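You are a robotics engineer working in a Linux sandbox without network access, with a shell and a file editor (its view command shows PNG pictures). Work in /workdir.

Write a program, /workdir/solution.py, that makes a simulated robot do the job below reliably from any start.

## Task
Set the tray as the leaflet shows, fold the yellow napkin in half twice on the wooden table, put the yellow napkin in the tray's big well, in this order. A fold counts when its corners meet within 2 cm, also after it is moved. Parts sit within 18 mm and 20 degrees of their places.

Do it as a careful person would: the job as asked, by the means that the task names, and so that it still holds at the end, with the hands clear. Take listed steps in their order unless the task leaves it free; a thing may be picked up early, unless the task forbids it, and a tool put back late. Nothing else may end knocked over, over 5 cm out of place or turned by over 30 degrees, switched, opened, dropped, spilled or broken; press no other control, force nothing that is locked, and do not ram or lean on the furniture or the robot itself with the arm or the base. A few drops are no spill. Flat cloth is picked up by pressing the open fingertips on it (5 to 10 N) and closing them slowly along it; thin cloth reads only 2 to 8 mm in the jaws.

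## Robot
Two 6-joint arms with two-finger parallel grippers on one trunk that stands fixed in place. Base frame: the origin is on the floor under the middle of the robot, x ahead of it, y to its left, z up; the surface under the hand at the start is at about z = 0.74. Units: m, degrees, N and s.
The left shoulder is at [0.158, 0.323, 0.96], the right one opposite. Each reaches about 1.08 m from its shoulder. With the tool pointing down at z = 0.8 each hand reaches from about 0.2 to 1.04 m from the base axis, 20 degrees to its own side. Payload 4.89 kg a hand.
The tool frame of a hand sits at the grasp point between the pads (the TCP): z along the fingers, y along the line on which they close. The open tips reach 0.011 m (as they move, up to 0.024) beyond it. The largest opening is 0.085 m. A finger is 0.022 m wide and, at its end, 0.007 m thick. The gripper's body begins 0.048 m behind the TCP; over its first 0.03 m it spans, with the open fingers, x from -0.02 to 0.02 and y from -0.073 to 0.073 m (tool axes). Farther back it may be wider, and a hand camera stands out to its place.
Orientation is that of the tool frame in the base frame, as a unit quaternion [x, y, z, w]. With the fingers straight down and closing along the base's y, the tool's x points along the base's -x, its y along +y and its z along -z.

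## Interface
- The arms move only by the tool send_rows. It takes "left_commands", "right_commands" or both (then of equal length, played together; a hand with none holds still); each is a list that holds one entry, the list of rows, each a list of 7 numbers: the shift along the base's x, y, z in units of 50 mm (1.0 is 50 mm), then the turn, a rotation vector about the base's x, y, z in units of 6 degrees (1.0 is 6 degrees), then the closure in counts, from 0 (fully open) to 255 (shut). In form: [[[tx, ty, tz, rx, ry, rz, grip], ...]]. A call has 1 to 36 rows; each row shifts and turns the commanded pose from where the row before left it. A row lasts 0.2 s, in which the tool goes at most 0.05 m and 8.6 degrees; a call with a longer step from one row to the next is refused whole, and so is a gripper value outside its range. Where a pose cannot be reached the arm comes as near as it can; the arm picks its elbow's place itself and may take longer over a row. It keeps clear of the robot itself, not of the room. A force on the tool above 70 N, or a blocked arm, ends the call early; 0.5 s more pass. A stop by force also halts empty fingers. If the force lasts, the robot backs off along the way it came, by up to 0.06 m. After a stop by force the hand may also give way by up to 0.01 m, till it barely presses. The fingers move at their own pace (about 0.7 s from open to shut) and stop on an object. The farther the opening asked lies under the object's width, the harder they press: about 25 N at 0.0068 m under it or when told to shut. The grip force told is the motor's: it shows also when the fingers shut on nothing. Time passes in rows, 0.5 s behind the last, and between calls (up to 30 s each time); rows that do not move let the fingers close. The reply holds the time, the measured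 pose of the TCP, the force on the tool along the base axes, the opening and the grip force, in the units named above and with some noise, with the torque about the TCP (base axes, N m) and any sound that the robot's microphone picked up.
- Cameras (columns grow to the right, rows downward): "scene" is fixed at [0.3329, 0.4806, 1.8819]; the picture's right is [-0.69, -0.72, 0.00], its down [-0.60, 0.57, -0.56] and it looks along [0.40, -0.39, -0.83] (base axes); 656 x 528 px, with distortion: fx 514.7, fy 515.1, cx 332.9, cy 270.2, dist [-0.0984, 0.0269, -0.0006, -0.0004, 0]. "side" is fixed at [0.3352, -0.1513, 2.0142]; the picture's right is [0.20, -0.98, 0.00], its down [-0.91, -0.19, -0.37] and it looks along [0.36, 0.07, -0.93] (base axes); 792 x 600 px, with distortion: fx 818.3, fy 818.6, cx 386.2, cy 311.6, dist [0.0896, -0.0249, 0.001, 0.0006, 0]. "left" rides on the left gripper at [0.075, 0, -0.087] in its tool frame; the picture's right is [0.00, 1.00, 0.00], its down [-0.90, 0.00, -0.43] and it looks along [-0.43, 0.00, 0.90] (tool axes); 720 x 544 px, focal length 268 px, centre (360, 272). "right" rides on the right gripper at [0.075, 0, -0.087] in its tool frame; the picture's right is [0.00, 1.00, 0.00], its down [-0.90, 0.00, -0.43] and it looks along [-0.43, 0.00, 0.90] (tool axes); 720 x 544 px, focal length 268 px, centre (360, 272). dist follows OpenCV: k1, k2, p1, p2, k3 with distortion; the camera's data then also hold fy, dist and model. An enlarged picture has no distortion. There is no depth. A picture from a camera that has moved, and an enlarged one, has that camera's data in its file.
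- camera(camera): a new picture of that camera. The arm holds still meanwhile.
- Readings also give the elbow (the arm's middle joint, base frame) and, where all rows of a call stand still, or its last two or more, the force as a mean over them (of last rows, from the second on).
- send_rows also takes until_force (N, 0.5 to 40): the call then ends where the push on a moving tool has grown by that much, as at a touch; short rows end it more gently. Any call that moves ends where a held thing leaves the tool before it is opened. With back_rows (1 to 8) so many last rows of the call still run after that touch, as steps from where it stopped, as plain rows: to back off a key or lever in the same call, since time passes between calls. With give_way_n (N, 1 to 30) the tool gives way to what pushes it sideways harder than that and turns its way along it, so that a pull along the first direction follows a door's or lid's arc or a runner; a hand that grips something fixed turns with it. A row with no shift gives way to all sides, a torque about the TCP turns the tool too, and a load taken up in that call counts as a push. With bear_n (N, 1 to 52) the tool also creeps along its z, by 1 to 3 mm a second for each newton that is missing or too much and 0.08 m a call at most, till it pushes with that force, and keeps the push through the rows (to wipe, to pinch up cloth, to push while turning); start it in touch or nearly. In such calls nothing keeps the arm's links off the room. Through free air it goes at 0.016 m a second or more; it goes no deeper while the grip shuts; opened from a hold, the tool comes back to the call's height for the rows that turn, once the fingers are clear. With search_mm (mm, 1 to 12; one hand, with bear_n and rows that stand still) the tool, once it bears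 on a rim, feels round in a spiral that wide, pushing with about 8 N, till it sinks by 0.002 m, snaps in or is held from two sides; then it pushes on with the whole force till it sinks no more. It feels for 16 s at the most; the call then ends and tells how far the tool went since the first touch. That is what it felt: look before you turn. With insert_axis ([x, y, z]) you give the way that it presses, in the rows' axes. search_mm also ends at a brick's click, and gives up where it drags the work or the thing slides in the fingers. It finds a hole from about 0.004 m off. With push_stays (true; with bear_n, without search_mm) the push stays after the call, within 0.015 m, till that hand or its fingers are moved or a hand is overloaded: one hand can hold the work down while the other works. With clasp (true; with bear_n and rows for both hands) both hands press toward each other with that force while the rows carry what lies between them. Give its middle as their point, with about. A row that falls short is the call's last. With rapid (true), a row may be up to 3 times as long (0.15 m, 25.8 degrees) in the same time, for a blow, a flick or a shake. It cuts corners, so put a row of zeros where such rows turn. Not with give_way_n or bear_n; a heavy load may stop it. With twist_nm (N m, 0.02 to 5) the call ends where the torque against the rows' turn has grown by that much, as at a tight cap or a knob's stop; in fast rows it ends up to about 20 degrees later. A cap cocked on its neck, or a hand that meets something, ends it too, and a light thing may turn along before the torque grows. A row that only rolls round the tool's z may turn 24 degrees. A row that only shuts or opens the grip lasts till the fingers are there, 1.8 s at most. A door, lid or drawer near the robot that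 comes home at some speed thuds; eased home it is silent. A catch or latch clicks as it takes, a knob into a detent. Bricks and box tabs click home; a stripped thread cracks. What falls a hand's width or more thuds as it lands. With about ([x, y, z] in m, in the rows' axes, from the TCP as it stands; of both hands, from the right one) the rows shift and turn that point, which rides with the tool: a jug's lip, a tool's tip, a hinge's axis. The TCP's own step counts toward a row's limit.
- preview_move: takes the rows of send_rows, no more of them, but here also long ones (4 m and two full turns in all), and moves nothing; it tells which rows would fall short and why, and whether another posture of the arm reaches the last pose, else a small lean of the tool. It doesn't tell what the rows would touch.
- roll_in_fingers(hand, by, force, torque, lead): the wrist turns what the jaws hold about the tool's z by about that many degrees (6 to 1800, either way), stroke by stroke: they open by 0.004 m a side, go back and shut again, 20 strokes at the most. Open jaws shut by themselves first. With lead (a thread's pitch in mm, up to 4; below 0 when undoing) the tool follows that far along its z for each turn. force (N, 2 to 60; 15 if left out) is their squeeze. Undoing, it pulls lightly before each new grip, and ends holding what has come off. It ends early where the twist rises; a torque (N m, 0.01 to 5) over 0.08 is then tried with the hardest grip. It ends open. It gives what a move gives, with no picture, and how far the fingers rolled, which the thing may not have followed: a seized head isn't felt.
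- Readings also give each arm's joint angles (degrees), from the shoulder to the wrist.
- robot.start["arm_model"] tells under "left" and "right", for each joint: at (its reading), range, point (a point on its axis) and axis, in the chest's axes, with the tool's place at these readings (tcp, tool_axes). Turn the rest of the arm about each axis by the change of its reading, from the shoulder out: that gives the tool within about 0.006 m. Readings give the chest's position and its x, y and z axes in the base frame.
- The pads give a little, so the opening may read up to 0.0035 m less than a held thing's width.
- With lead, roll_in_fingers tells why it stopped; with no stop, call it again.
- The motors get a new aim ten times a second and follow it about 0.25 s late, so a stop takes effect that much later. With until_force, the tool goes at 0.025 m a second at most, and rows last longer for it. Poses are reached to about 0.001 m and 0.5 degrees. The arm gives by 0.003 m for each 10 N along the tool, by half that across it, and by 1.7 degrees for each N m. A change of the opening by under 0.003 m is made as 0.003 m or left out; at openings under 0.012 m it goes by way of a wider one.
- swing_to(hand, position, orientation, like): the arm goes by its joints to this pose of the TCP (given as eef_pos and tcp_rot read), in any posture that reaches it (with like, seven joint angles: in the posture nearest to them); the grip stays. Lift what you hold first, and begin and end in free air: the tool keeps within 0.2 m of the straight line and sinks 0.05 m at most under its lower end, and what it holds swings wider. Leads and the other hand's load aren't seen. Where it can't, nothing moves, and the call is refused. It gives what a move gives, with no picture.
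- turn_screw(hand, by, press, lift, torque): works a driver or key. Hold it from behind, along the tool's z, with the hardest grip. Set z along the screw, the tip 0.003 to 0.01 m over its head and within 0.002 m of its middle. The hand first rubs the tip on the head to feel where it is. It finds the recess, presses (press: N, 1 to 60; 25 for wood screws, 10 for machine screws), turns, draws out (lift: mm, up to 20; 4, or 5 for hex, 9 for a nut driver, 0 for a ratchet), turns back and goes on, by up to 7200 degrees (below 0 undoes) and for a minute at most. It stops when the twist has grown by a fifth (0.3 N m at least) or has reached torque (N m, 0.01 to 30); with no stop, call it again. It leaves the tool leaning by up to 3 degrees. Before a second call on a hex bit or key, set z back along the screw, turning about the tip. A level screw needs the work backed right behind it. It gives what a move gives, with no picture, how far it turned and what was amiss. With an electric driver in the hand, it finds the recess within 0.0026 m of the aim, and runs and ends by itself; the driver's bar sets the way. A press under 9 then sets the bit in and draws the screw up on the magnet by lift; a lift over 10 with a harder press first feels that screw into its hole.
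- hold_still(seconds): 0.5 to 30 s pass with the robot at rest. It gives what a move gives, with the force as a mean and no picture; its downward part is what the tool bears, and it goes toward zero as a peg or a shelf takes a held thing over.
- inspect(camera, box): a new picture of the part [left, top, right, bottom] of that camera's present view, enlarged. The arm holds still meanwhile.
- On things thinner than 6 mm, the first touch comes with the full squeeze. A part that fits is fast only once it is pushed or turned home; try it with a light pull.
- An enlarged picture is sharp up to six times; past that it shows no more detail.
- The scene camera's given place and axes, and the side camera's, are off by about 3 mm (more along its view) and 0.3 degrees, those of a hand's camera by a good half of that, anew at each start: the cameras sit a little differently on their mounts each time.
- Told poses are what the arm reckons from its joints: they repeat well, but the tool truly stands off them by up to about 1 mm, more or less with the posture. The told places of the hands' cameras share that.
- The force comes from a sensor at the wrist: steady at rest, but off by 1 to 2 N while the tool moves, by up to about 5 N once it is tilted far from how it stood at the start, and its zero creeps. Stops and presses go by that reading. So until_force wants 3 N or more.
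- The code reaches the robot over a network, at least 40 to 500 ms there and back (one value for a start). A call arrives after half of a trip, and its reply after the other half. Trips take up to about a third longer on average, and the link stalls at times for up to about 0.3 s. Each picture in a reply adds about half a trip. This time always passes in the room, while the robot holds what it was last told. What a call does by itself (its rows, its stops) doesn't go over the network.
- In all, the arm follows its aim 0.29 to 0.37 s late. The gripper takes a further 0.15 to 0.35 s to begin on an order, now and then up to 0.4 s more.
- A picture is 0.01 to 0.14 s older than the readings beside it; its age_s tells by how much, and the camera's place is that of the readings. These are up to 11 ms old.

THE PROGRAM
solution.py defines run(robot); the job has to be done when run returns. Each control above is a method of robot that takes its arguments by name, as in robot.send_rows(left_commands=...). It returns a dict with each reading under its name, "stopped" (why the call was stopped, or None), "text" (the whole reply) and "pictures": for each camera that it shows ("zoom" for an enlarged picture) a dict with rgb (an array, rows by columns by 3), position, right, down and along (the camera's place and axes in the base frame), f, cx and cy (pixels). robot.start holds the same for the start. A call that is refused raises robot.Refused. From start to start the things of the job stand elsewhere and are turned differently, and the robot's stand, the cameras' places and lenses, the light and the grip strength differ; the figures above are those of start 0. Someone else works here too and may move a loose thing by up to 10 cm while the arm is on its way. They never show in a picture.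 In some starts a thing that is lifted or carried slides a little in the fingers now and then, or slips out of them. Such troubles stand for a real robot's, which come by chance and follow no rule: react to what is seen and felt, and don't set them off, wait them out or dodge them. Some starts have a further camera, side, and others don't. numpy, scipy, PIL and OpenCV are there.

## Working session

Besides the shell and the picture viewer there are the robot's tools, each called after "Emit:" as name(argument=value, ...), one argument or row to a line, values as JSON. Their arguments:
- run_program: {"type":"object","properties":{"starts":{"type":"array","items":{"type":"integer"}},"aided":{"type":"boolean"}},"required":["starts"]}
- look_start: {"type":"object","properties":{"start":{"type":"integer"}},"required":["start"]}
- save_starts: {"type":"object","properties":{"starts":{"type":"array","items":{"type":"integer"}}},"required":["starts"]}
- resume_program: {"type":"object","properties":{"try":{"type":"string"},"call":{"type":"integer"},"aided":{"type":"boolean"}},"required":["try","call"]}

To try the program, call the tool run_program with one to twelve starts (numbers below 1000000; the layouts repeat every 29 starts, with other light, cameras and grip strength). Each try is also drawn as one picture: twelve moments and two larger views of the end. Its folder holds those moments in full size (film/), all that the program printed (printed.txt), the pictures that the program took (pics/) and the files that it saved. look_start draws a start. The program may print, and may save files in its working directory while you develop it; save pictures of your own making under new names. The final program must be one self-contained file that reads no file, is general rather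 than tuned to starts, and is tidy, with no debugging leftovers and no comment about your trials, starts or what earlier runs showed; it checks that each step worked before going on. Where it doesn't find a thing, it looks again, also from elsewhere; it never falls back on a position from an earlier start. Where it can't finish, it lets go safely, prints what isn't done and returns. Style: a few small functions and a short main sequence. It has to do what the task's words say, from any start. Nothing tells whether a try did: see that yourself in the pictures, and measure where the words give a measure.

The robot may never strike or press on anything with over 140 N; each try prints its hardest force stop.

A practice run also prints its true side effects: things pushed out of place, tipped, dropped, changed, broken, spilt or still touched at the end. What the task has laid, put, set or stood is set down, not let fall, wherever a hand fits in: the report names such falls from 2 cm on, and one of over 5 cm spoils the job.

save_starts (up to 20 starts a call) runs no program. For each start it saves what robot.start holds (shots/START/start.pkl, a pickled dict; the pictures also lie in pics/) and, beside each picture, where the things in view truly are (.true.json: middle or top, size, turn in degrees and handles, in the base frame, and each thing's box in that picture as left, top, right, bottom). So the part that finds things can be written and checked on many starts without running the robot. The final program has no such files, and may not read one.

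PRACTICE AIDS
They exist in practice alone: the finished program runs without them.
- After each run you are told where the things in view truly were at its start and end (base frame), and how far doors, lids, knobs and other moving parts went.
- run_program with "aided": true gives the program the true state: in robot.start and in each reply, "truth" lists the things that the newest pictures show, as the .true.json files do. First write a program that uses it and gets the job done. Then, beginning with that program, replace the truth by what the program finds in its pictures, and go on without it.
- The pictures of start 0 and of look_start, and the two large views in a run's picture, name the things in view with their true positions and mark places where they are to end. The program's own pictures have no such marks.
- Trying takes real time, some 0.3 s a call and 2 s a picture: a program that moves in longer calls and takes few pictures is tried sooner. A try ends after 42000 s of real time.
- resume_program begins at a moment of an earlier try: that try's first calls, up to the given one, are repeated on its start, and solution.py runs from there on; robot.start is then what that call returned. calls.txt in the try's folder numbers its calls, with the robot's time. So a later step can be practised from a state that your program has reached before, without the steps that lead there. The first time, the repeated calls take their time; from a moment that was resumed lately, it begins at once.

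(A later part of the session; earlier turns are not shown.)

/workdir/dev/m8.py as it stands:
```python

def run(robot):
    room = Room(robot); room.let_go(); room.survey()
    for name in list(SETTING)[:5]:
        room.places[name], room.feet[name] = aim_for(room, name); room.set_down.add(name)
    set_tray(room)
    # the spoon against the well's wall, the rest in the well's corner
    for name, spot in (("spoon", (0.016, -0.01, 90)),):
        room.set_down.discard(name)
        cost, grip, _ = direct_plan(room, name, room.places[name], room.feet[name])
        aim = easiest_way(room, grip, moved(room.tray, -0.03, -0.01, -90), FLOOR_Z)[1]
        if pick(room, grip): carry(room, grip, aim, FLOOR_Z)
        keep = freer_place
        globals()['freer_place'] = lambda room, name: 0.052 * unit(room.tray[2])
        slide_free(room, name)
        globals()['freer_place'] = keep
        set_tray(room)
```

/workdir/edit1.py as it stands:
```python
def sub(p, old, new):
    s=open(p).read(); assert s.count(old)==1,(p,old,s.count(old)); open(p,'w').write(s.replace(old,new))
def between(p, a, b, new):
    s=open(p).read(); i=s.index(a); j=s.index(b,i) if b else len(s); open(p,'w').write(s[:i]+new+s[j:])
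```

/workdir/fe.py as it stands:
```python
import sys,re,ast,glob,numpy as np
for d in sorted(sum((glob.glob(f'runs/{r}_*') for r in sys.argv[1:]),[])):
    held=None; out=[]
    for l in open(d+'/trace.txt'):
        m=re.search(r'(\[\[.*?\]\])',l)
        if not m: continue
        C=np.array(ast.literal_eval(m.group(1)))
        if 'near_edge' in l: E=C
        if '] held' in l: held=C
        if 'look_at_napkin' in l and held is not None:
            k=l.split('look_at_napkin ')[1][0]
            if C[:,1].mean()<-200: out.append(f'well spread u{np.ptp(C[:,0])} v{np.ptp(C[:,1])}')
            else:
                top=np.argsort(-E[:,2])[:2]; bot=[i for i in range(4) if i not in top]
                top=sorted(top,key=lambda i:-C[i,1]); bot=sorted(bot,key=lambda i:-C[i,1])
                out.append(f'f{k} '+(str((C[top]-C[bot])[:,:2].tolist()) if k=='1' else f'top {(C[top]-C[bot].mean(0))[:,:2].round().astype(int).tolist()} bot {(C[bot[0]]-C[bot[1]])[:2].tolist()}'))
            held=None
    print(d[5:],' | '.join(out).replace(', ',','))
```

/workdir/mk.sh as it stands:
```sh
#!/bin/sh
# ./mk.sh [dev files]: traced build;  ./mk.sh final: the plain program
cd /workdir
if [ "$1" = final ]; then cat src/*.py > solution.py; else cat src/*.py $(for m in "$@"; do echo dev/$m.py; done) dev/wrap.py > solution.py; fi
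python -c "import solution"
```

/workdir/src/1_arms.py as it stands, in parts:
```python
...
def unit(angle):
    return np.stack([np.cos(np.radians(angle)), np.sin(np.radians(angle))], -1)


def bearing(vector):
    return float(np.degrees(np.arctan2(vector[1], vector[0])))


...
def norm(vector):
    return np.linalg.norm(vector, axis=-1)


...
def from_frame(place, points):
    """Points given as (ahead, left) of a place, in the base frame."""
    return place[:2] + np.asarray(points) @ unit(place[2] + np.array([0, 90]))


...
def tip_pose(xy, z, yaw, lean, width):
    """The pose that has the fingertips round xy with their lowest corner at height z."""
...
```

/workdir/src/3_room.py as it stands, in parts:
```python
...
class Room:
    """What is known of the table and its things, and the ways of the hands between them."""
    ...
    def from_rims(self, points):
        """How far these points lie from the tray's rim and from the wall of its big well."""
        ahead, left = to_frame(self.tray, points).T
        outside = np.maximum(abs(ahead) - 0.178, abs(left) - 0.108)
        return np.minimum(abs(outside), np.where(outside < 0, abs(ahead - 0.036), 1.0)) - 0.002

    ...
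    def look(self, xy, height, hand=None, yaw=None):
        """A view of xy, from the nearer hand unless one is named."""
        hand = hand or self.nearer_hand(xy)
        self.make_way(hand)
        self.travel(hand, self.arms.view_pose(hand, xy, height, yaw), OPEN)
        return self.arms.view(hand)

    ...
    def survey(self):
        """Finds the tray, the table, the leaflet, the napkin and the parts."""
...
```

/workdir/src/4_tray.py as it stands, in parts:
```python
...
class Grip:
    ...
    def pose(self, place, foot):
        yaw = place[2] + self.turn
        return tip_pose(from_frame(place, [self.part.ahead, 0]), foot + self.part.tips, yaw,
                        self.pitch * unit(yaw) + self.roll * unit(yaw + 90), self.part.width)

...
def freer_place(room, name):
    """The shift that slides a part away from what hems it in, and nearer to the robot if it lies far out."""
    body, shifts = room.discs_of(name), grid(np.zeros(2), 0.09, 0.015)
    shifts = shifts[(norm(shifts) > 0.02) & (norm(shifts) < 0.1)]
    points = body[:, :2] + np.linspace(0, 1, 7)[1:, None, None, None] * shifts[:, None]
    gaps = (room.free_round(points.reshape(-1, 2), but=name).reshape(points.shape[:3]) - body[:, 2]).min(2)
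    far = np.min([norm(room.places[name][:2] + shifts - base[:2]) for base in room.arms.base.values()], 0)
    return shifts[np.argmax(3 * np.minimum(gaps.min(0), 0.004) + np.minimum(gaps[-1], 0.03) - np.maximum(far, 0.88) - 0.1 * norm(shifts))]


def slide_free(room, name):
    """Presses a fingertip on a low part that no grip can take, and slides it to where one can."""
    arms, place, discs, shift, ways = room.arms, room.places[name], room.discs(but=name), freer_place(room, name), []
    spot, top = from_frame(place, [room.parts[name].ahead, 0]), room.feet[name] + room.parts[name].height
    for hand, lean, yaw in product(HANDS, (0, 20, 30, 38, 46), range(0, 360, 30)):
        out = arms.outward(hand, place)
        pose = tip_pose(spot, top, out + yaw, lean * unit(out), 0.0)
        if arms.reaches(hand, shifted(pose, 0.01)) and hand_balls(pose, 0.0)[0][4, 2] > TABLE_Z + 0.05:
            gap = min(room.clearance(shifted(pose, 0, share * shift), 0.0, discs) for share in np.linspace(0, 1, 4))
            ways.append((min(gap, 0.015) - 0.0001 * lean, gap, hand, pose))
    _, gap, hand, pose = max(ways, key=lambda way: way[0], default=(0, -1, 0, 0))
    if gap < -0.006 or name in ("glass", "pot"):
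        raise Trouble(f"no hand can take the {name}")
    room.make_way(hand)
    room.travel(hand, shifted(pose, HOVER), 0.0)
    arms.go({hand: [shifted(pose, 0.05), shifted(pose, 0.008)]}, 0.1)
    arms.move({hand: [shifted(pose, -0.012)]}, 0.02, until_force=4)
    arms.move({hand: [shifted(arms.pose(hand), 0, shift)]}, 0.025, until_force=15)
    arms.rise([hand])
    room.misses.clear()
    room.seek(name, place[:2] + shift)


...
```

Emit:
resume_program(
  try="runs/037_start7",
  call=146,
  aided=true,
)

```text
start 7: the program ran to its end; ended at 251 s after 0 calls; force stops 0; side effects: none; picture: runs/038_start7/film.png
truly, at the start (base frame, m): small saucer middle [0.884, 0.115, 0.745], turned -99.0 degrees; small pudding glass middle [0.717, 0.116, 0.774], turned 118.0 degrees; crumb pot middle [0.711, 0.247, 0.757], turned -114.0 degrees; spoon rest middle [0.941, 0.001, 0.746], turned 150.0 degrees; crumb pot lid middle [0.704, 0.368, 0.753], turned -123.0 degrees; red sundae spoon middle [0.896, 0.247, 0.746], turned -15.0 degrees; yellow napkin middle [0.749, -0.118, 0.756], its own corners [[0.782, -0.084, 0.74], [0.838, -0.163, 0.751], [0.749, -0.227, 0.741], [0.674, -0.01, 0.741]], 33% lying open; wooden table top [0.898, -0.095, 0.74], turned -90.0 degrees; tray's big well top [0.753, -0.42, 0.745], turned -90.0 degrees; serving tray middle [0.825, -0.42, 0.749], turned -90.0 degrees
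truly, at the end (base frame, m): small saucer middle [0.957, -0.371, 0.749], turned -129.0 degrees; small pudding glass middle [0.956, -0.371, 0.783], turned 73.0 degrees; crumb pot middle [0.958, -0.47, 0.762], turned -149.0 degrees; spoon rest middle [0.894, -0.423, 0.751], turned 90.0 degrees; crumb pot lid middle [0.957, -0.471, 0.787], turned 170.0 degrees; red sundae spoon middle [0.918, -0.291, 0.746], turned 179.0 degrees; yellow napkin middle [0.749, -0.118, 0.756], its own corners [[0.782, -0.084, 0.74], [0.838, -0.163, 0.751], [0.749, -0.227, 0.741], [0.674, -0.01, 0.741]], 33% lying open; wooden table top [0.898, -0.095, 0.74], turned -90.0 degrees; tray's big well top [0.753, -0.42, 0.745], turned -90.0 degrees; serving tray middle [0.825, -0.42, 0.749], turned -90.0 degrees; tray leaflet middle [1.089, -0.018, 0.873], turned -90.0 degrees
CRASH                                     ~~~~~~~~^^^^^^^^^^^^^^^^^^
  File "solution.py", line 65, in to_frame
    return (np.asarray(points)[..., :2] - place[:2]) @ unit(place[2] + np.array([0, 90])).T
                                          ~~~~~^^^^
TypeError: 'NoneType' object is not subscriptable
```

```bash
cd /workdir; sed -i 's/room.let_go(); room.survey()/room.survey()/' dev/m8.py; ./mk.sh m8
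```

```text
(no output)
```

Emit:
resume_program(
  try="runs/037_start7",
  call=146,
  aided=true,
)

```text
start 7: the program ran to its end; ended at 263 s after 13 calls; force stops 0; side effects: none; picture: runs/039_start7/film.png
truly, at the start (base frame, m): small saucer middle [0.884, 0.115, 0.745], turned -99.0 degrees; small pudding glass middle [0.717, 0.116, 0.774], turned 118.0 degrees; crumb pot middle [0.711, 0.247, 0.757], turned -114.0 degrees; spoon rest middle [0.941, 0.001, 0.746], turned 150.0 degrees; crumb pot lid middle [0.704, 0.368, 0.753], turned -123.0 degrees; red sundae spoon middle [0.896, 0.247, 0.746], turned -15.0 degrees; yellow napkin middle [0.749, -0.118, 0.756], its own corners [[0.782, -0.084, 0.74], [0.838, -0.163, 0.751], [0.749, -0.227, 0.741], [0.674, -0.01, 0.741]], 33% lying open; wooden table top [0.898, -0.095, 0.74], turned -90.0 degrees; tray's big well top [0.753, -0.42, 0.745], turned -90.0 degrees; serving tray middle [0.825, -0.42, 0.749], turned -90.0 degrees
truly, at the end (base frame, m): small saucer middle [0.957, -0.371, 0.749], turned -129.0 degrees; small pudding glass middle [0.956, -0.371, 0.783], turned 73.0 degrees; crumb pot middle [0.958, -0.47, 0.762], turned -149.0 degrees; spoon rest middle [0.894, -0.423, 0.751], turned 90.0 degrees; crumb pot lid middle [0.957, -0.471, 0.787], turned 170.0 degrees; red sundae spoon middle [0.918, -0.291, 0.746], turned 179.0 degrees; yellow napkin middle [0.749, -0.118, 0.756], its own corners [[0.782, -0.084, 0.74], [0.838, -0.163, 0.751], [0.749, -0.227, 0.741], [0.674, -0.01, 0.741]], 33% lying open; wooden table top [0.898, -0.095, 0.74], turned -90.0 degrees; tray's big well top [0.753, -0.42, 0.745], turned -90.0 degrees; serving tray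 middle [0.825, -0.42, 0.749], turned -90.0 degrees
CRASH  g
    r = f(*a, **k); SPY.say(f.__name__, fmt(r, *a)); return r
  File "solution.py", line 544, in survey
    views = [self.find_tray()]
             ~~~~~~~~~~~~~~^^
  File "solution.py", line 540, in find_tray
    raise Trouble("the tray was not found")
<run_path>.Trouble: the tray was not found
```

```bash
cd /workdir; cut -c1-160 runs/039_start7/trace.txt | grep -v "sighted \(glass\|lid\)"
```

```text
[13 262.7] Traceback (most recent call last):
  File "solution.py", line 1372, in run
    try: job(SPY)
         ~~~^^^^^
  File "solution.py", line 1309, in run
    room = Room(robot); room.survey()
                        ~~~~~~~~~~~^^
  File "solution.py", line 1357, in g
    r = f(*a, **k); SPY.say(f.__name__, fmt(r, *a)); return r
  File "solution.py", line 544, in survey
    views = [self.find_tray()]
             ~~~~~~~~~~~~~~^^
  File "solution.py", line 540, in find_tray
    raise Trouble("the tray was not found")
<run_path>.Trouble: the tray was not found

[13 262.7] real 28
```

```bash
cd /workdir; python - <<'E'
from edit1 import sub
sub('dev/m8.py','room = Room(robot); room.survey()','''room = Room(robot)
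    def ft():
        room.tray = np.array([0.824, -0.421, 0.057]); return room.look(room.tray[:2], 0.4, "right")
    room.find_tray = ft; room.survey()''')
E
./mk.sh m8
```

```text
(no output)
```

Emit:
resume_program(
  try="runs/037_start7",
  call=146,
  aided=true,
)

```text
start 7: the program ran to its end; ended at 543 s after 155 calls; force stops 0; side effects: none; picture: runs/040_start7/film.png
truly, at the start (base frame, m): small saucer middle [0.884, 0.115, 0.745], turned -99.0 degrees; small pudding glass middle [0.717, 0.116, 0.774], turned 118.0 degrees; crumb pot middle [0.711, 0.247, 0.757], turned -114.0 degrees; spoon rest middle [0.941, 0.001, 0.746], turned 150.0 degrees; crumb pot lid middle [0.704, 0.368, 0.753], turned -123.0 degrees; red sundae spoon middle [0.896, 0.247, 0.746], turned -15.0 degrees; yellow napkin middle [0.749, -0.118, 0.756], its own corners [[0.782, -0.084, 0.74], [0.838, -0.163, 0.751], [0.749, -0.227, 0.741], [0.674, -0.01, 0.741]], 33% lying open; wooden table top [0.898, -0.095, 0.74], turned -90.0 degrees; tray's big well top [0.753, -0.42, 0.745], turned -90.0 degrees; serving tray middle [0.825, -0.42, 0.749], turned -90.0 degrees
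truly, at the end (base frame, m): small saucer middle [0.957, -0.371, 0.749], turned -129.0 degrees; small pudding glass middle [0.956, -0.371, 0.783], turned 73.0 degrees; crumb pot middle [0.957, -0.47, 0.762], turned -149.0 degrees; spoon rest middle [0.893, -0.423, 0.751], turned 89.0 degrees; crumb pot lid middle [0.956, -0.471, 0.787], turned 170.0 degrees; red sundae spoon middle [0.896, -0.441, 0.76], turned -90.0 degrees; yellow napkin middle [0.749, -0.118, 0.756], its own corners [[0.782, -0.084, 0.74], [0.838, -0.163, 0.751], [0.749, -0.227, 0.741], [0.674, -0.01, 0.741]], 33% lying open; wooden table top [0.898, -0.095, 0.74], turned -90.0 degrees; tray's big well top [0.753, -0.42, 0.745], turned -90.0 degrees; serving tray middle [0.825, -0.42, 0.749], turned -90.0 degrees; tray leaflet middle [1.089, -0.018, 0.873], turned -90.0 degrees
```

```bash
cd /workdir; cut -c1-160 runs/040_start7/trace.txt | grep -v "sighted \(glass\|lid\)"
```

```text
[7 265.1] survey tray [ 0.824 -0.421  0.057] table [-0.222  0.317] -0.5 leaflet [0.172 0.396] glass err 8.5 rest err 1.4/-0 lid err 47.9 spoon err 1.4/1
[10 275.4] sighted rest err 2.3/1 foot 0.745 tilt 0 shift 2.4 score 0.93 foot 0.745
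[10 275.4] relay_plan None None
[19 293.9] seek spoon state 0 foot 0.74 err 3.6/1 foot 0.74 tilt 0
[19 293.9] slide_free spoon [  0.937  -0.287 177.994]
[19 293.9] relay_plan None None
[28 311.9] seek spoon state 0 foot 0.74 err 2.3/1 foot 0.74 tilt 0
[28 311.9] slide_free spoon [  0.928  -0.278 177.994]
[30 314.8] sighted spoon err 1.7/1 foot 0.74 tilt 0 shift 0.8 score 0.90 foot 0.740
[32 316.7] sighted spoon err 0.5/0 foot 0.74 tilt 0 shift 1.7 score 0.97 foot 0.740
[34 318.6] sighted spoon err 0.5/1 foot 0.74 tilt 0 shift 0.0 score 0.96 foot 0.740
[35 320.5] pick spoon right 180 0 0 True width 0.0141
[38 325.7] sighted spoon err 0.8/0 foot 0.854 tilt 0 shift 1.1 score 0.82 foot 0.855
[41 333.8] seat [-0.8  0.1  0.4]
[44 336.7] sighted spoon err 1.3/-1 foot 0.754 tilt 0 shift 1.1 score 0.58 foot 0.754
[44 336.7] carry spoon to [0.892, -0.413, -89.943] 0.754 true [0.892, -0.441, 0.76] tilt 0
[46 341.2] sighted spoon err 2.6/-0 foot 0.754 tilt 0 shift 2.4 score 0.62 foot 0.754
[48 345.8] sighted spoon err 0.5/-1 foot 0.754 tilt 0 shift 3.1 score 0.57 foot 0.754
[50 347.7] sighted spoon err 1.8/-0 foot 0.754 tilt 0 shift 2.2 score 0.62 foot 0.754
[52 349.7] sighted spoon err 0.3/1 foot 0.754 tilt 0 shift 1.5 score 0.68 foot 0.754
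[53 351.7] pick spoon right 0 0 0 True width 0.0141
[56 355.2] sighted spoon err 0.4/-0 foot 0.844 tilt 1 shift 0.7 score 0.91 foot 0.844
[59 362.3] seat [0.1 0.6 9.3]
[62 365.4] sighted spoon err 2.0/1 foot 0.745 tilt 4 shift 2.0 score 0.53 foot 0.745
[62 365.4] carry spoon to [0.794, -0.431, -89.943] 0.745 true [0.795, -0.458, 0.756] tilt 4
[71 385.6] seek spoon state 0 foot 0.745 err 2.3/1 foot 0.745 tilt 0
[71 385.6] slide_free spoon [  0.847  -0.426 265.989]
[73 387.4] sighted rest err 2.5/-0 foot 0.745 tilt 0 shift 3.7 score 0.94 foot 0.745
[73 387.4] relay_plan None None
[82 405.5] seek spoon state 0 foot 0.745 err 2.3/1 foot 0.745 tilt 0
[82 405.5] slide_free spoon [  0.847  -0.425 265.989]
[82 405.5] relay_plan None None
[91 423.5] seek spoon state 0 foot 0.745 err 2.2/0 foot 0.745 tilt 0
[91 423.5] slide_free spoon [  0.847  -0.425 266.991]
[91 423.5] relay_plan None None
[100 441.3] seek spoon state 0 foot 0.745 err 2.3/1 foot 0.745 tilt 0
[100 441.3] slide_free spoon [  0.847  -0.426 265.989]
[100 441.3] relay_plan None None
[109 459.1] seek spoon state 0 foot 0.745 err 0.8/-3 foot 0.745 tilt 0
[109 459.1] slide_free spoon [  0.849  -0.425 270.   ]
[109 459.1] relay_plan spoon right 0 26 0 [ 0.71090013  0.15521048 41.47247036]
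[111 464.3] sighted spoon err 1.4/1 foot 0.745 tilt 0 shift 1.5 score 0.67 foot 0.745
[113 466.2] sighted spoon err 1.0/-1 foot 0.745 tilt 0 shift 2.3 score 0.55 foot 0.745
[115 468.2] sighted spoon err 2.0/-1 foot 0.745 tilt 0 shift 1.0 score 0.52 foot 0.745
[119 477.5] pick spoon right 0 26 0 False width 0.034
[119 477.5] relay_plan None None
[128 497.0] seek spoon state 0 foot 0.745 err 2.5/1 foot 0.745 tilt 0
[128 497.0] slide_free spoon [  0.843  -0.425 265.989]
[128 497.0] relay_plan None None
[137 513.4] seek spoon state 0 foot 0.745 err 1.4/0 foot 0.745 tilt 0
[137 513.4] slide_free spoon [  0.829  -0.411 266.657]
[139 517.8] sighted spoon err 1.1/0 foot 0.745 tilt 0 shift 1.1 score 0.66 foot 0.745
[141 519.7] sighted spoon err 1.4/0 foot 0.745 tilt 0 shift 1.1 score 0.89 foot 0.745
[143 521.7] sighted spoon err 0.8/0 foot 0.745 tilt 0 shift 1.1 score 0.88 foot 0.745
[144 523.7] pick spoon right 180 0 0 True width 0.0141
[147 527.1] sighted spoon err 1.0/-0 foot 0.854 tilt 0 shift 0.7 score 0.85 foot 0.855
[150 535.1] seat [-0.2  0.3  0. ]
[153 538.3] sighted spoon err 1.6/-1 foot 0.754 tilt 0 shift 1.1 score 0.69 foot 0.754
[153 538.3] carry spoon to [0.895, -0.413, -89.943] 0.754 true [0.896, -0.441, 0.76] tilt 0
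[155 543.1] sighted spoon err 2.8/-1 foot 0.754 tilt 0 shift 1.7 score 0.85 foot 0.754
[155 543.1] real 543
```

```bash
cd /workdir; python - <<'E'
from edit1 import sub, between
p='src/4_tray.py'
sub(p,'''    spot, top = from_frame(place, [room.parts[name].ahead, 0]), room.feet[name] + room.parts[name].height
''','''    spot = from_frame(place, [room.parts[name].ahead, 0]) + 0.005 * unit(bearing(shift))
''')
sub(p,'''tip_pose(spot, top, out + yaw''','''tip_pose(spot, room.feet[name] + room.parts[name].height, out + yaw''')
sub(p,'''            ways.append((min(gap, 0.015) - 0.0001 * lean, gap, hand, pose))
''','''            rim = room.from_rims(from_frame(np.array([*spot, pose[3]]), list(product((-0.011, 0.011), (-0.007, 0.007))))).min()
            ways.append((min(gap, 0.015) + min(rim, 0.004) - 0.0001 * lean, gap, hand, pose))
''')
sub(p,'(norm(shifts) > 0.02) &','(norm(shifts) > 0.025) &')
E
./mk.sh
```

```text
(no output)
```

Emit:
run_program(
  starts=[14,17,19,13,16,2],
  aided=true,
)

```text
start 14: the program ran to its end; ended at 594 s after 264 calls; force stops 0; side effects: none; picture: runs/041_start14/film.png
truly, at the start (base frame, m): small saucer middle [0.667, 0.261, 0.745], turned 100.0 degrees; small pudding glass middle [0.788, 0.355, 0.774], turned -136.0 degrees; crumb pot middle [0.777, 0.248, 0.757], turned 180.0 degrees; spoon rest middle [0.788, 0.149, 0.746], turned 153.0 degrees; crumb pot lid middle [0.661, 0.354, 0.753], turned -61.0 degrees; red sundae spoon middle [0.933, 0.31, 0.746], turned -96.0 degrees; yellow napkin middle [0.816, -0.048, 0.755], its own corners [[0.861, -0.012, 0.741], [0.904, -0.083, 0.752], [0.839, -0.166, 0.741], [0.716, 0.044, 0.741]], 35% lying open; wooden table top [0.897, -0.045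, 0.74], turned -90.0 degrees; tray's big well top [0.753, -0.37, 0.745], turned -90.0 degrees; serving tray middle [0.825, -0.37, 0.749], turned -90.0 degrees
truly, at the end (base frame, m): small saucer middle [0.954, -0.32, 0.749], turned 54.0 degrees; small pudding glass middle [0.954, -0.32, 0.783], turned 164.0 degrees; crumb pot middle [0.957, -0.418, 0.762], turned 150.0 degrees; spoon rest middle [0.893, -0.369, 0.751], turned 90.0 degrees; crumb pot lid middle [0.956, -0.418, 0.787], turned -106.0 degrees; red sundae spoon middle [0.894, -0.386, 0.76], turned -90.0 degrees; yellow napkin middle [0.752, -0.372, 0.747], its own corners [[0.679, -0.296, 0.747], [0.678, -0.295, 0.746], [0.677, -0.3, 0.75], [0.676, -0.298, 0.748]], 26% lying open; wooden table top [0.897, -0.045, 0.74], turned -90.0 degrees; tray's big well top [0.753, -0.37, 0.745], turned -90.0 degrees; serving tray middle [0.825, -0.37, 0.749], turned -90.0 degrees; tray leaflet middle [1.04, -0.019, 0.873], turned -78.0 degrees
The tray is set and the folded napkin lies in its big well.

start 17: the program ran to its end; ended at 589 s after 307 calls; force stops 0; side effects: none; picture: runs/041_start17/film.png
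truly, at the start (base frame, m): small saucer middle [0.853, 0.058, 0.745], turned 145.0 degrees; small pudding glass middle [0.73, 0.196, 0.774], turned -103.0 degrees; crumb pot middle [0.649, 0.221, 0.757], turned -90.0 degrees; spoon rest middle [0.881, 0.138, 0.746], turned 4.0 degrees; crumb pot lid middle [0.75, 0.34, 0.753], turned 113.0 degrees; red sundae spoon middle [0.876, 0.291, 0.746], turned 126.0 degrees; yellow napkin middle [0.843, -0.049, 0.757], its own corners [[0.886, -0.023, 0.741], [0.887, -0.109, 0.741], [0.832, -0.15, 0.742], [0.797, 0.073, 0.741]], 31% lying open; wooden table top [0.898, -0.095, 0.74], turned -90.0 degrees; tray's big well top [0.753, -0.42, 0.745], turned -90.0 degrees; serving tray middle [0.825, -0.42, 0.749], turned -90.0 degrees
truly, at the end (base frame, m): small saucer middle [0.955, -0.367, 0.749], turned 84.0 degrees; small pudding glass middle [0.956, -0.366, 0.783], turned -151.0 degrees; crumb pot middle [0.955, -0.466, 0.762], turned -158.0 degrees; spoon rest middle [0.89, -0.418, 0.751], turned 90.0 degrees; crumb pot lid middle [0.956, -0.465, 0.787], turned 55.0 degrees; red sundae spoon middle [0.888, -0.432, 0.76], turned -90.0 degrees; yellow napkin middle [0.754, -0.42, 0.748], its own corners [[0.681, -0.342, 0.746], [0.675, -0.349, 0.746], [0.682, -0.347, 0.75], [0.679, -0.348, 0.749]], 26% lying open; wooden table top [0.898, -0.095, 0.74], turned -90.0 degrees; tray's big well top [0.753, -0.42, 0.745], turned -90.0 degrees; serving tray middle [0.825, -0.42, 0.749], turned -90.0 degrees; tray leaflet middle [1.089, -0.025, 0.873], turned -90.0 degrees
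Trying again: stopped in row 5 (right hand): the held thing left the tool; the commanded pose is now the measured one
The tray is set and the folded napkin lies in its big well.

start 19: the program ran to its end; ended at 518 s after 246 calls; force stops 0; side effects: none; picture: runs/041_start19/film.png
truly, at the start (base frame, m): small saucer middle [0.833, -0.423, 0.745], turned -78.0 degrees; small pudding glass middle [0.745, -0.223, 0.774], turned -69.0 degrees; crumb pot middle [0.878, -0.179, 0.757], turned -51.0 degrees; spoon rest middle [0.709, -0.409, 0.746], turned -170.0 degrees; crumb pot lid middle [0.997, -0.235, 0.753], turned -55.0 degrees; red sundae spoon middle [0.974, -0.36, 0.746], turned -25.0 degrees; yellow napkin middle [0.619, -0.518, 0.756], its own corners [[0.656, -0.516, 0.741], [0.645, -0.603, 0.741], [0.557, -0.549, 0.741], [0.635, -0.385, 0.743]], 32% lying open; wooden table top [0.674, -0.595, 0.74], turned -135.0 degrees; tray's big well top [0.342, -0.723, 0.745], turned -135.0 degrees; serving tray middle [0.393, -0.774, 0.749], turned -135.0 degrees; tray leaflet middle [0.837, -0.663, 0.873], turned -136.0 degrees
truly, at the end (base frame, m): small saucer middle [0.521, -0.829, 0.749], turned -119.0 degrees; small pudding glass middle [0.522, -0.829, 0.783], turned -126.0 degrees; crumb pot middle [0.45, -0.902, 0.762], turned -142.0 degrees; spoon rest middle [0.442, -0.82, 0.751], turned -135.0 degrees; crumb pot lid middle [0.45, -0.901, 0.787], turned -115.0 degrees; red sundae spoon middle [0.43, -0.831, 0.76], turned -135.0 degrees; yellow napkin middle [0.343, -0.719, 0.747], its own corners [[0.346, -0.614, 0.746], [0.342, -0.612, 0.746], [0.343, -0.615, 0.748], [0.342, -0.612, 0.747]], 27% lying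 open; wooden table top [0.674, -0.595, 0.74], turned -135.0 degrees; tray's big well top [0.342, -0.723, 0.745], turned -135.0 degrees; serving tray middle [0.393, -0.774, 0.749], turned -135.0 degrees; tray leaflet middle [0.837, -0.663, 0.873], turned -136.0 degrees
Trying again: stopped in row 19 (right hand): the held thing left the tool; the commanded pose is now the measured one
The tray is set and the folded napkin lies in its big well.

start 13: the program ran to its end; ended at 590 s after 280 calls; force stops 0; side effects: none; picture: runs/041_start13/film.png
truly, at the start (base frame, m): small saucer middle [0.893, 0.141, 0.745], turned -80.0 degrees; small pudding glass middle [0.676, 0.157, 0.774], turned -18.0 degrees; crumb pot middle [0.674, 0.368, 0.757], turned -100.0 degrees; spoon rest middle [0.928, -0.113, 0.746], turned -101.0 degrees; crumb pot lid middle [0.867, 0.335, 0.753], turned -42.0 degrees; red sundae spoon middle [0.783, 0.154, 0.746], turned -107.0 degrees; yellow napkin middle [0.764, -0.091, 0.755], its own corners [[0.795, -0.072, 0.741], [0.845, -0.135, 0.747], [0.773, -0.17, 0.741], [0.668, 0.009, 0.741]], 34% lying open; wooden table top [0.898, -0.095, 0.74], turned -90.0 degrees; tray's big well top [0.753, -0.42, 0.745], turned -90.0 degrees; serving tray middle [0.825, -0.42, 0.749], turned -90.0 degrees
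truly, at the end (base frame, m): small saucer middle [0.954, -0.37, 0.749], turned -155.0 degrees; small pudding glass middle [0.955, -0.37, 0.783], turned -63.0 degrees; crumb pot middle [0.954, -0.47, 0.762], turned 155.0 degrees; spoon rest middle [0.891, -0.42, 0.751], turned -90.0 degrees; crumb pot lid middle [0.954, -0.47, 0.787], turned -102.0 degrees; red sundae spoon middle [0.892, -0.434, 0.76], turned -90.0 degrees; yellow napkin middle [0.753, -0.418, 0.748], its own corners [[0.676, -0.346, 0.748], [0.675, -0.339, 0.747], [0.67, -0.344, 0.746], [0.682, -0.352, 0.749]], 26% lying open; wooden table top [0.898, -0.095, 0.74], turned -90.0 degrees; tray's big well top [0.753, -0.42, 0.745], turned -90.0 degrees; serving tray middle [0.825, -0.42, 0.749], turned -90.0 degrees; tray leaflet middle [1.088, -0.011, 0.873], turned -93.0 degrees
The tray is set and the folded napkin lies in its big well.

start 16: the program ran to its end; ended at 548 s after 262 calls; force stops 0; side effects: none; picture: runs/041_start16/film.png
truly, at the start (base frame, m): small saucer middle [0.932, -0.002, 0.745], turned -115.0 degrees; small pudding glass middle [0.711, 0.145, 0.774], turned 123.0 degrees; crumb pot middle [0.71, 0.339, 0.757], turned 111.0 degrees; spoon rest middle [0.749, 0.238, 0.746], turned -95.0 degrees; crumb pot lid middle [0.827, 0.103, 0.753], turned -100.0 degrees; red sundae spoon middle [0.996, 0.339, 0.746], turned 3.0 degrees; yellow napkin middle [0.754, -0.061, 0.755], its own corners [[0.782, -0.036, 0.741], [0.846, -0.092, 0.761], [0.741, -0.16, 0.742], [0.677, 0.041, 0.746]], 36% lying open; wooden table top [0.898, -0.095, 0.74], turned -90.0 degrees; tray's big well top [0.753, -0.42, 0.745], turned -90.0 degrees; serving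 tray middle [0.825, -0.42, 0.749], turned -90.0 degrees
truly, at the end (base frame, m): small saucer middle [0.956, -0.376, 0.749], turned -144.0 degrees; small pudding glass middle [0.957, -0.377, 0.783], turned 78.0 degrees; crumb pot middle [0.954, -0.473, 0.762], turned 80.0 degrees; spoon rest middle [0.892, -0.424, 0.751], turned -91.0 degrees; crumb pot lid middle [0.953, -0.474, 0.787], turned -130.0 degrees; red sundae spoon middle [0.892, -0.444, 0.76], turned -90.0 degrees; yellow napkin middle [0.755, -0.424, 0.749], its own corners [[0.679, -0.35, 0.748], [0.68, -0.344, 0.747], [0.678, -0.349, 0.747], [0.687, -0.355, 0.752]], 26% lying open; wooden table top [0.898, -0.095, 0.74], turned -90.0 degrees; tray's big well top [0.753, -0.42, 0.745], turned -90.0 degrees; serving tray middle [0.825, -0.42, 0.749], turned -90.0 degrees; tray leaflet middle [1.089, -0.025, 0.873], turned -90.0 degrees
The tray is set and the folded napkin lies in its big well.

start 2: the program ran to its end; ended at 561 s after 290 calls; force stops 0; side effects: none; picture: runs/041_start2/film.png
truly, at the start (base frame, m): small saucer middle [0.946, 0.329, 0.745], turned -56.0 degrees; small pudding glass middle [0.715, 0.175, 0.774], turned -84.0 degrees; crumb pot middle [0.691, 0.293, 0.757], turned 150.0 degrees; spoon rest middle [0.882, 0.16, 0.746], turned 17.0 degrees; crumb pot lid middle [0.931, -0.068, 0.753], turned 144.0 degrees; red sundae spoon middle [0.787, 0.42, 0.746], turned 141.0 degrees; yellow napkin middle [0.754, -0.027, 0.754], its own corners [[0.792, -0.011, 0.741], [0.832, -0.076, 0.748], [0.721, -0.175, 0.741], [0.665, 0.084, 0.742]], 39% lying open; wooden table top [0.897, -0.045, 0.74], turned -90.0 degrees; tray's big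 well top [0.753, -0.37, 0.745], turned -90.0 degrees; serving tray middle [0.825, -0.37, 0.749], turned -90.0 degrees
truly, at the end (base frame, m): small saucer middle [0.951, -0.323, 0.749], turned -145.0 degrees; small pudding glass middle [0.95, -0.323, 0.783], turned -129.0 degrees; crumb pot middle [0.954, -0.42, 0.762], turned 135.0 degrees; spoon rest middle [0.889, -0.371, 0.751], turned 90.0 degrees; crumb pot lid middle [0.953, -0.42, 0.787], turned 128.0 degrees; red sundae spoon middle [0.889, -0.391, 0.76], turned -90.0 degrees; yellow napkin middle [0.75, -0.366, 0.749], its own corners [[0.675, -0.293, 0.746], [0.678, -0.293, 0.746], [0.68, -0.299, 0.749], [0.682, -0.295, 0.748]], 26% lying open; wooden table top [0.897, -0.045, 0.74], turned -90.0 degrees; tray's big well top [0.753, -0.37, 0.745], turned -90.0 degrees; serving tray middle [0.825, -0.37, 0.749], turned -90.0 degrees; tray leaflet middle [1.089, 0.025, 0.873], turned -90.0 degrees
The tray is set and the folded napkin lies in its big well.
```

```bash
cd /workdir; python fe.py 041; python fd.py 041 | sort -k2,2 -s; grep "RETRY\|STOP\|heard\|slide_free\|seek" runs/041_*/trace.txt | cut -c6-150
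```

```text
041_start13 f1 [[5,-2],[3,-4]] | f2 top [[6,6],[2,1]] bot [-5,2] | well spread u12 v13
041_start14 f1 [[-1,0],[2,-5]] | f2 top [[0,-4],[0,-4]] bot [3,1] | well spread u3 v5
041_start16 f1 [[6,1],[4,0]] | f2 top [[2,4],[0,-2]] bot [-7,1] | well spread u9 v11
041_start17 f1 [[1,3],[1,-3]] | f2 top [[-2,0],[0,-2]] bot [-9,4] | well spread u7 v7
041_start19 f1 [[0,3],[-3,0]] | f2 top [[-2,-3],[-3,-5]] bot [-6,0] | well spread u4 v3
041_start2 f1 [[-5,-1],[3,-2]] | f2 top [[0,1],[0,-2]] bot [-1,4] | well spread u7 v6
041_start13    F2 len 153 meas-err [[3,4],[1,-2]] held [[2,6],[-1,0]] low len 149 [[-6,-2],[-1,-4]] top [[3,4],[-1,-2]]
041_start14    F2 len 149 meas-err [[-2,2],[-2,0]] held [[3,0],[3,0]] low len 147 [[2,2],[-1,2]] top [[0,-2],[1,-2]]
041_start16    F2 len 158 meas-err [[-1,9],[0,2]] held [[0,9],[0,1]] low len 154 [[-4,2],[3,1]] top [[2,6],[-1,0]]
041_start17    F2 len 157 meas-err [[0,2],[3,0]] held [[-2,2],[1,0]] low len 158 [[-5,2],[4,-2]] top [[-2,0],[-1,-2]]
041_start19    F2 len 155 meas-err [[6,4],[8,2]] held [[-3,0],[0,-4]] low len 159 [[-5,2],[1,2]] top [[-4,0],[-5,-2]]
041_start2    F2 len 160 meas-err [[0,6],[1,2]] held [[1,6],[1,2]] low len 148 [[6,4],[7,0]] top [[6,3],[7,0]]
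041_start13 F1 len 307 meas-err [[3,0],[-5,-2]] held [[-1,-4],[-4,-1]] low len 307 [[-5,-2],[-5,1]] top [[0,-4],[-2,-3]]
041_start14 F1 len 300 meas-err [[5,4],[0,-4]] held [[0,-4],[1,2]] low len 312 [[4,0],[-7,3]] top [[3,0],[-5,-2]]
041_start16 F1 len 309 meas-err [[3,0],[-2,0]] held [[1,1],[-1,4]] low len 311 [[-2,0],[-5,3]] top [[4,1],[-1,3]]
041_start17 F1 len 302 meas-err [[3,3],[2,-6]] held [[0,-3],[-3,1]] low len 313 [[1,-2],[1,1]] top [[2,1],[2,-2]]
041_start19 F1 len 303 meas-err [[-1,2],[2,-4]] held [[-5,-2],[-4,5]] low len 314 [[-1,-1],[1,1]] top [[-1,2],[-2,1]]
041_start2 F1 len 303 meas-err [[3,4],[0,-2]] held [[-3,-3],[2,3]] low len 315 [[3,0],[0,1]] top [[-2,-1],[3,-1]]
041_start17/trace.txt:[170 288.6] STOP stopped in row 5 (right hand): the held thing left the tool; the commanded pose is now the measured one
041_start17/trace.txt:[170 288.6] RETRY stopped in row 5 (right hand): the held thing left the tool; the commanded pose is now the measured one [
041_start17/trace.txt:[176 299.7] seek spoon state 0 foot 0.74 err 2.9/0 foot 0.74 tilt 0
041_start19/trace.txt:[17 32.0] STOP stopped in row 19 (right hand): the held thing left the tool; the commanded pose is now the measured one
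041_start19/trace.txt:[17 32.0] RETRY stopped in row 19 (right hand): the held thing left the tool; the commanded pose is now the measured one [8
041_start19/trace.txt:[22 38.1] seek saucer state 0 foot 0.745 err 2.7 foot 0.745 tilt 0
041_start2/trace.txt:[163 282.0] seek spoon state 0 foot 0.74 err 4.1/0 foot 0.74 tilt 0
```

```bash
cd /workdir; ls runs | tail -6 | tr '\n' ' '; ./mk.sh final; wc -l solution.py; python - <<'E'
import ast,re,collections
s=open('solution.py').read(); t=ast.parse(s)
names=collections.Counter(re.findall(r'[A-Za-z_]\w*',s))
for n in ast.walk(t):
    if isinstance(n,(ast.FunctionDef,ast.ClassDef)) and names[n.name]<2: print('unused def',n.name)
    if isinstance(n,ast.FunctionDef):
        st={x.id for x in ast.walk(n) if isinstance(x,ast.Name) and isinstance(x.ctx,ast.Store)}|{a.arg for a in n.args.args}
        ld={x.id for x in ast.walk(n) if isinstance(x,ast.Name) and isinstance(x.ctx,ast.Load)}
        if st-ld-{'_','self'}: print(n.name,'unused',st-ld-{'_','self'})
        if n.end_lineno-n.lineno>27: print('long',n.name,n.end_lineno-n.lineno)
for n in t.body:
    if isinstance(n,ast.Assign) and names[n.targets[0].id]<2: print('unused const',n.targets[0].id)
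print('max line',max(map(len,s.split('\n'))))
E
grep -n "#" solution.py | cut -c1-160; grep -n "open(\|truth\|pickle\|print" solution.py; grep -A8 "\[1[56][0-9] " runs/041_start2/trace.txt | sed -n 1,16p | cut -c1-140
```

```text
041_start13 041_start14 041_start16 041_start17 041_start19 041_start2 1307 solution.py
unused def run
long __init__ 30
max line 138
22:# ---------------------------------------------------------------- geometry
23:# A place is [x, y, yaw]. A hand's pose is [x, y, z, yaw, lean x, lean y]: it looks toward yaw,
24:# closes across it, and its fingers point away from straight down by the lean vector (degrees).
109:# ---------------------------------------------------------------- arms
216:# ---------------------------------------------------------------- sight
388:# How a part may lie after a fall: the saucer upturned, the rest upturned or on its edge, the lid on its knob.
403:# The leaflet's steps in order: the part, what it stands on, its place on that, and the height of its foot over the tray's floor.
415:# ---------------------------------------------------------------- the table and what is on it
602:# ---------------------------------------------------------------- setting the tray
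927:# ---------------------------------------------------------------- folding the napkin
928:# To take an edge flat, the hands slide it a little over the table's edge and close on its faces.
1292:# ---------------------------------------------------------------- the job
905:            print("Trying again:", trouble)
1287:            print("Trying again:", trouble)
1305:            print(f"Stopped, as {trouble}. Not done:", "; ".join(text for text, _ in steps[done:]))
1307:    print("The tray is set and the folded napkin lies in its big well.")
[151 258.2] sighted spoon err 2.6/1 foot 0.74 tilt 0 shift 3.1 score 0.89 foot 0.740
[151 258.2] carry spoon to [0.69, 0.198, 224.449] 0.74 true [0.669, 0.177, 0.746] tilt 0
[154 266.8] sighted spoon err 1.8/1 foot 0.74 tilt 0 shift 2.2 score 0.86 foot 0.740
[156 268.6] sighted spoon none shift 0.0 score 0.00 foot 0.740
[163 282.0] seek spoon state 0 foot 0.74 err 4.1/0 foot 0.74 tilt 0
[163 282.0] pick spoon right 180 0 0 False width 0.0853
[166 291.8] sighted spoon err 1.2/1 foot 0.74 tilt 0 shift 3.9 score 0.85 foot 0.740
[168 294.6] sighted spoon err 1.1/1 foot 0.74 tilt 0 shift 0.6 score 0.90 foot 0.740
[170 296.4] sighted spoon err 1.1/1 foot 0.74 tilt 0 shift 0.0 score 0.90 foot 0.740
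[171 298.1] pick spoon right 180 10 0 True width 0.014
[174 304.6] sighted spoon err 0.5/0 foot 0.853 tilt 0 shift 0.7 score 0.82 foot 0.854
[177 312.3] seat [0.5 0.  0.1]
[180 315.6] sighted spoon err 1.0/0 foot 0.754 tilt 0 shift 1.1 score 0.57 foot 0.754
[180 315.6] carry spoon to [0.889, -0.363, -90.0] 0.754 true [0.889, -0.391, 0.76] tilt 0
[182 320.3] sighted glass err 1.5 foot 0.749 tilt 0 shift 0.0 score 0.61 foot 0.749
[182 320.3] sighted lid err 2.0 foot 0.774 tilt 0 shift 0.4 score 0.72 foot 0.774
```

View /workdir/runs/041_start19/film.png

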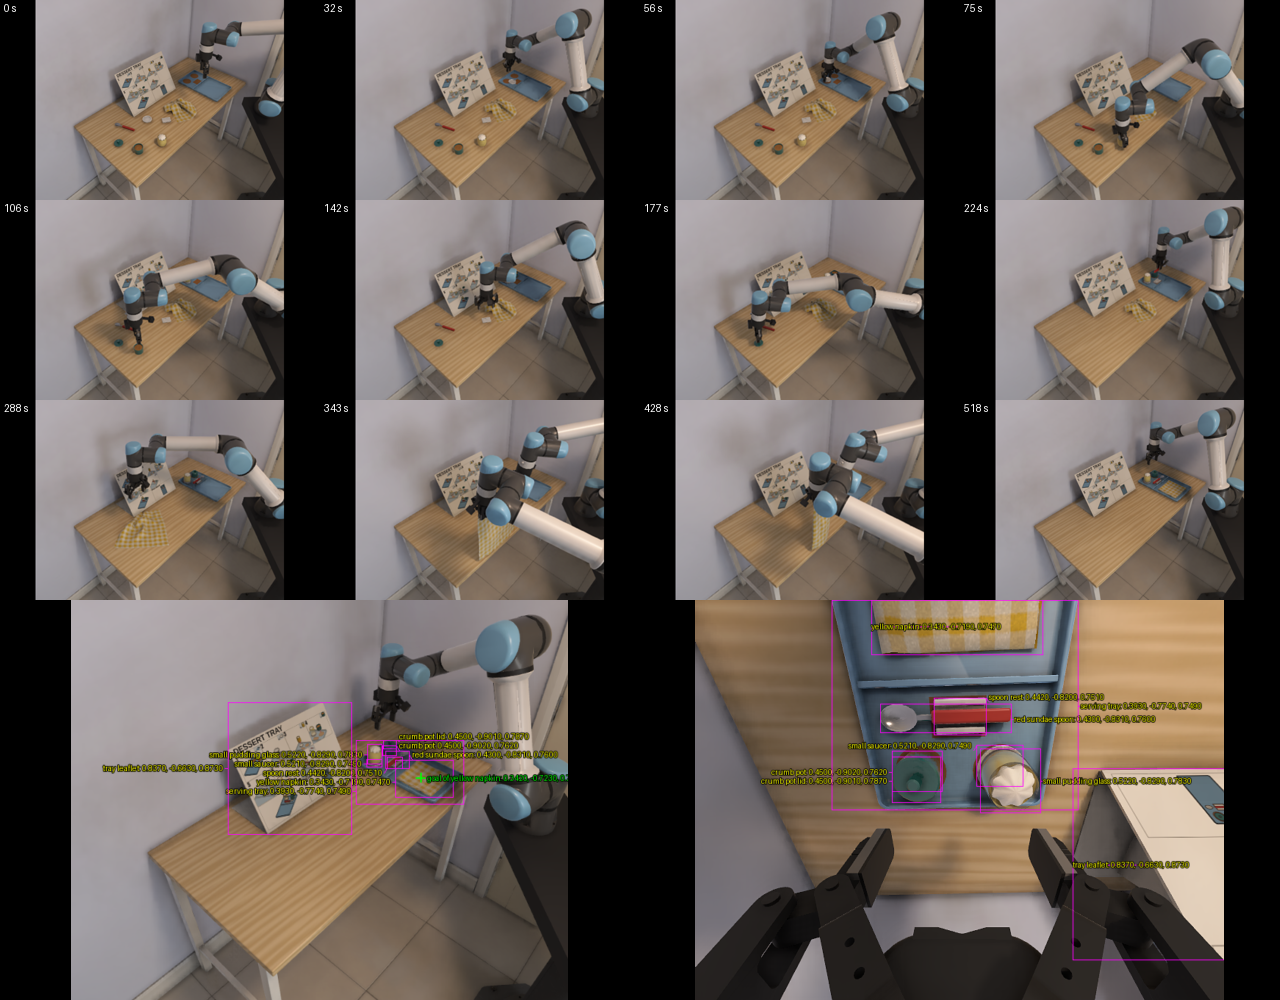

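```bash
cd /workdir; cp -r src src_041; cp solution.py final_041.py; md5sum solution.py; tail -18 solution.py
```

```text
089e4a1948bf7b5b3654f71116c84386  solution.py


# ---------------------------------------------------------------- the job

def run(robot):
    room = Room(robot)
    steps = [("find the things", Room.survey),
             ("set the tray", set_tray),
             ("fold the napkin twice and put it in the big well", fold_and_lay),
             ("see that the tray is still set", set_tray)]
    for done, (_, step) in enumerate(steps):
        try:
            step(room)
        except (Trouble, robot.Refused) as trouble:
            room.let_go()
            print(f"Stopped, as {trouble}. Not done:", "; ".join(text for text, _ in steps[done:]))
            return
    print("The tray is set and the folded napkin lies in its big well.")
```

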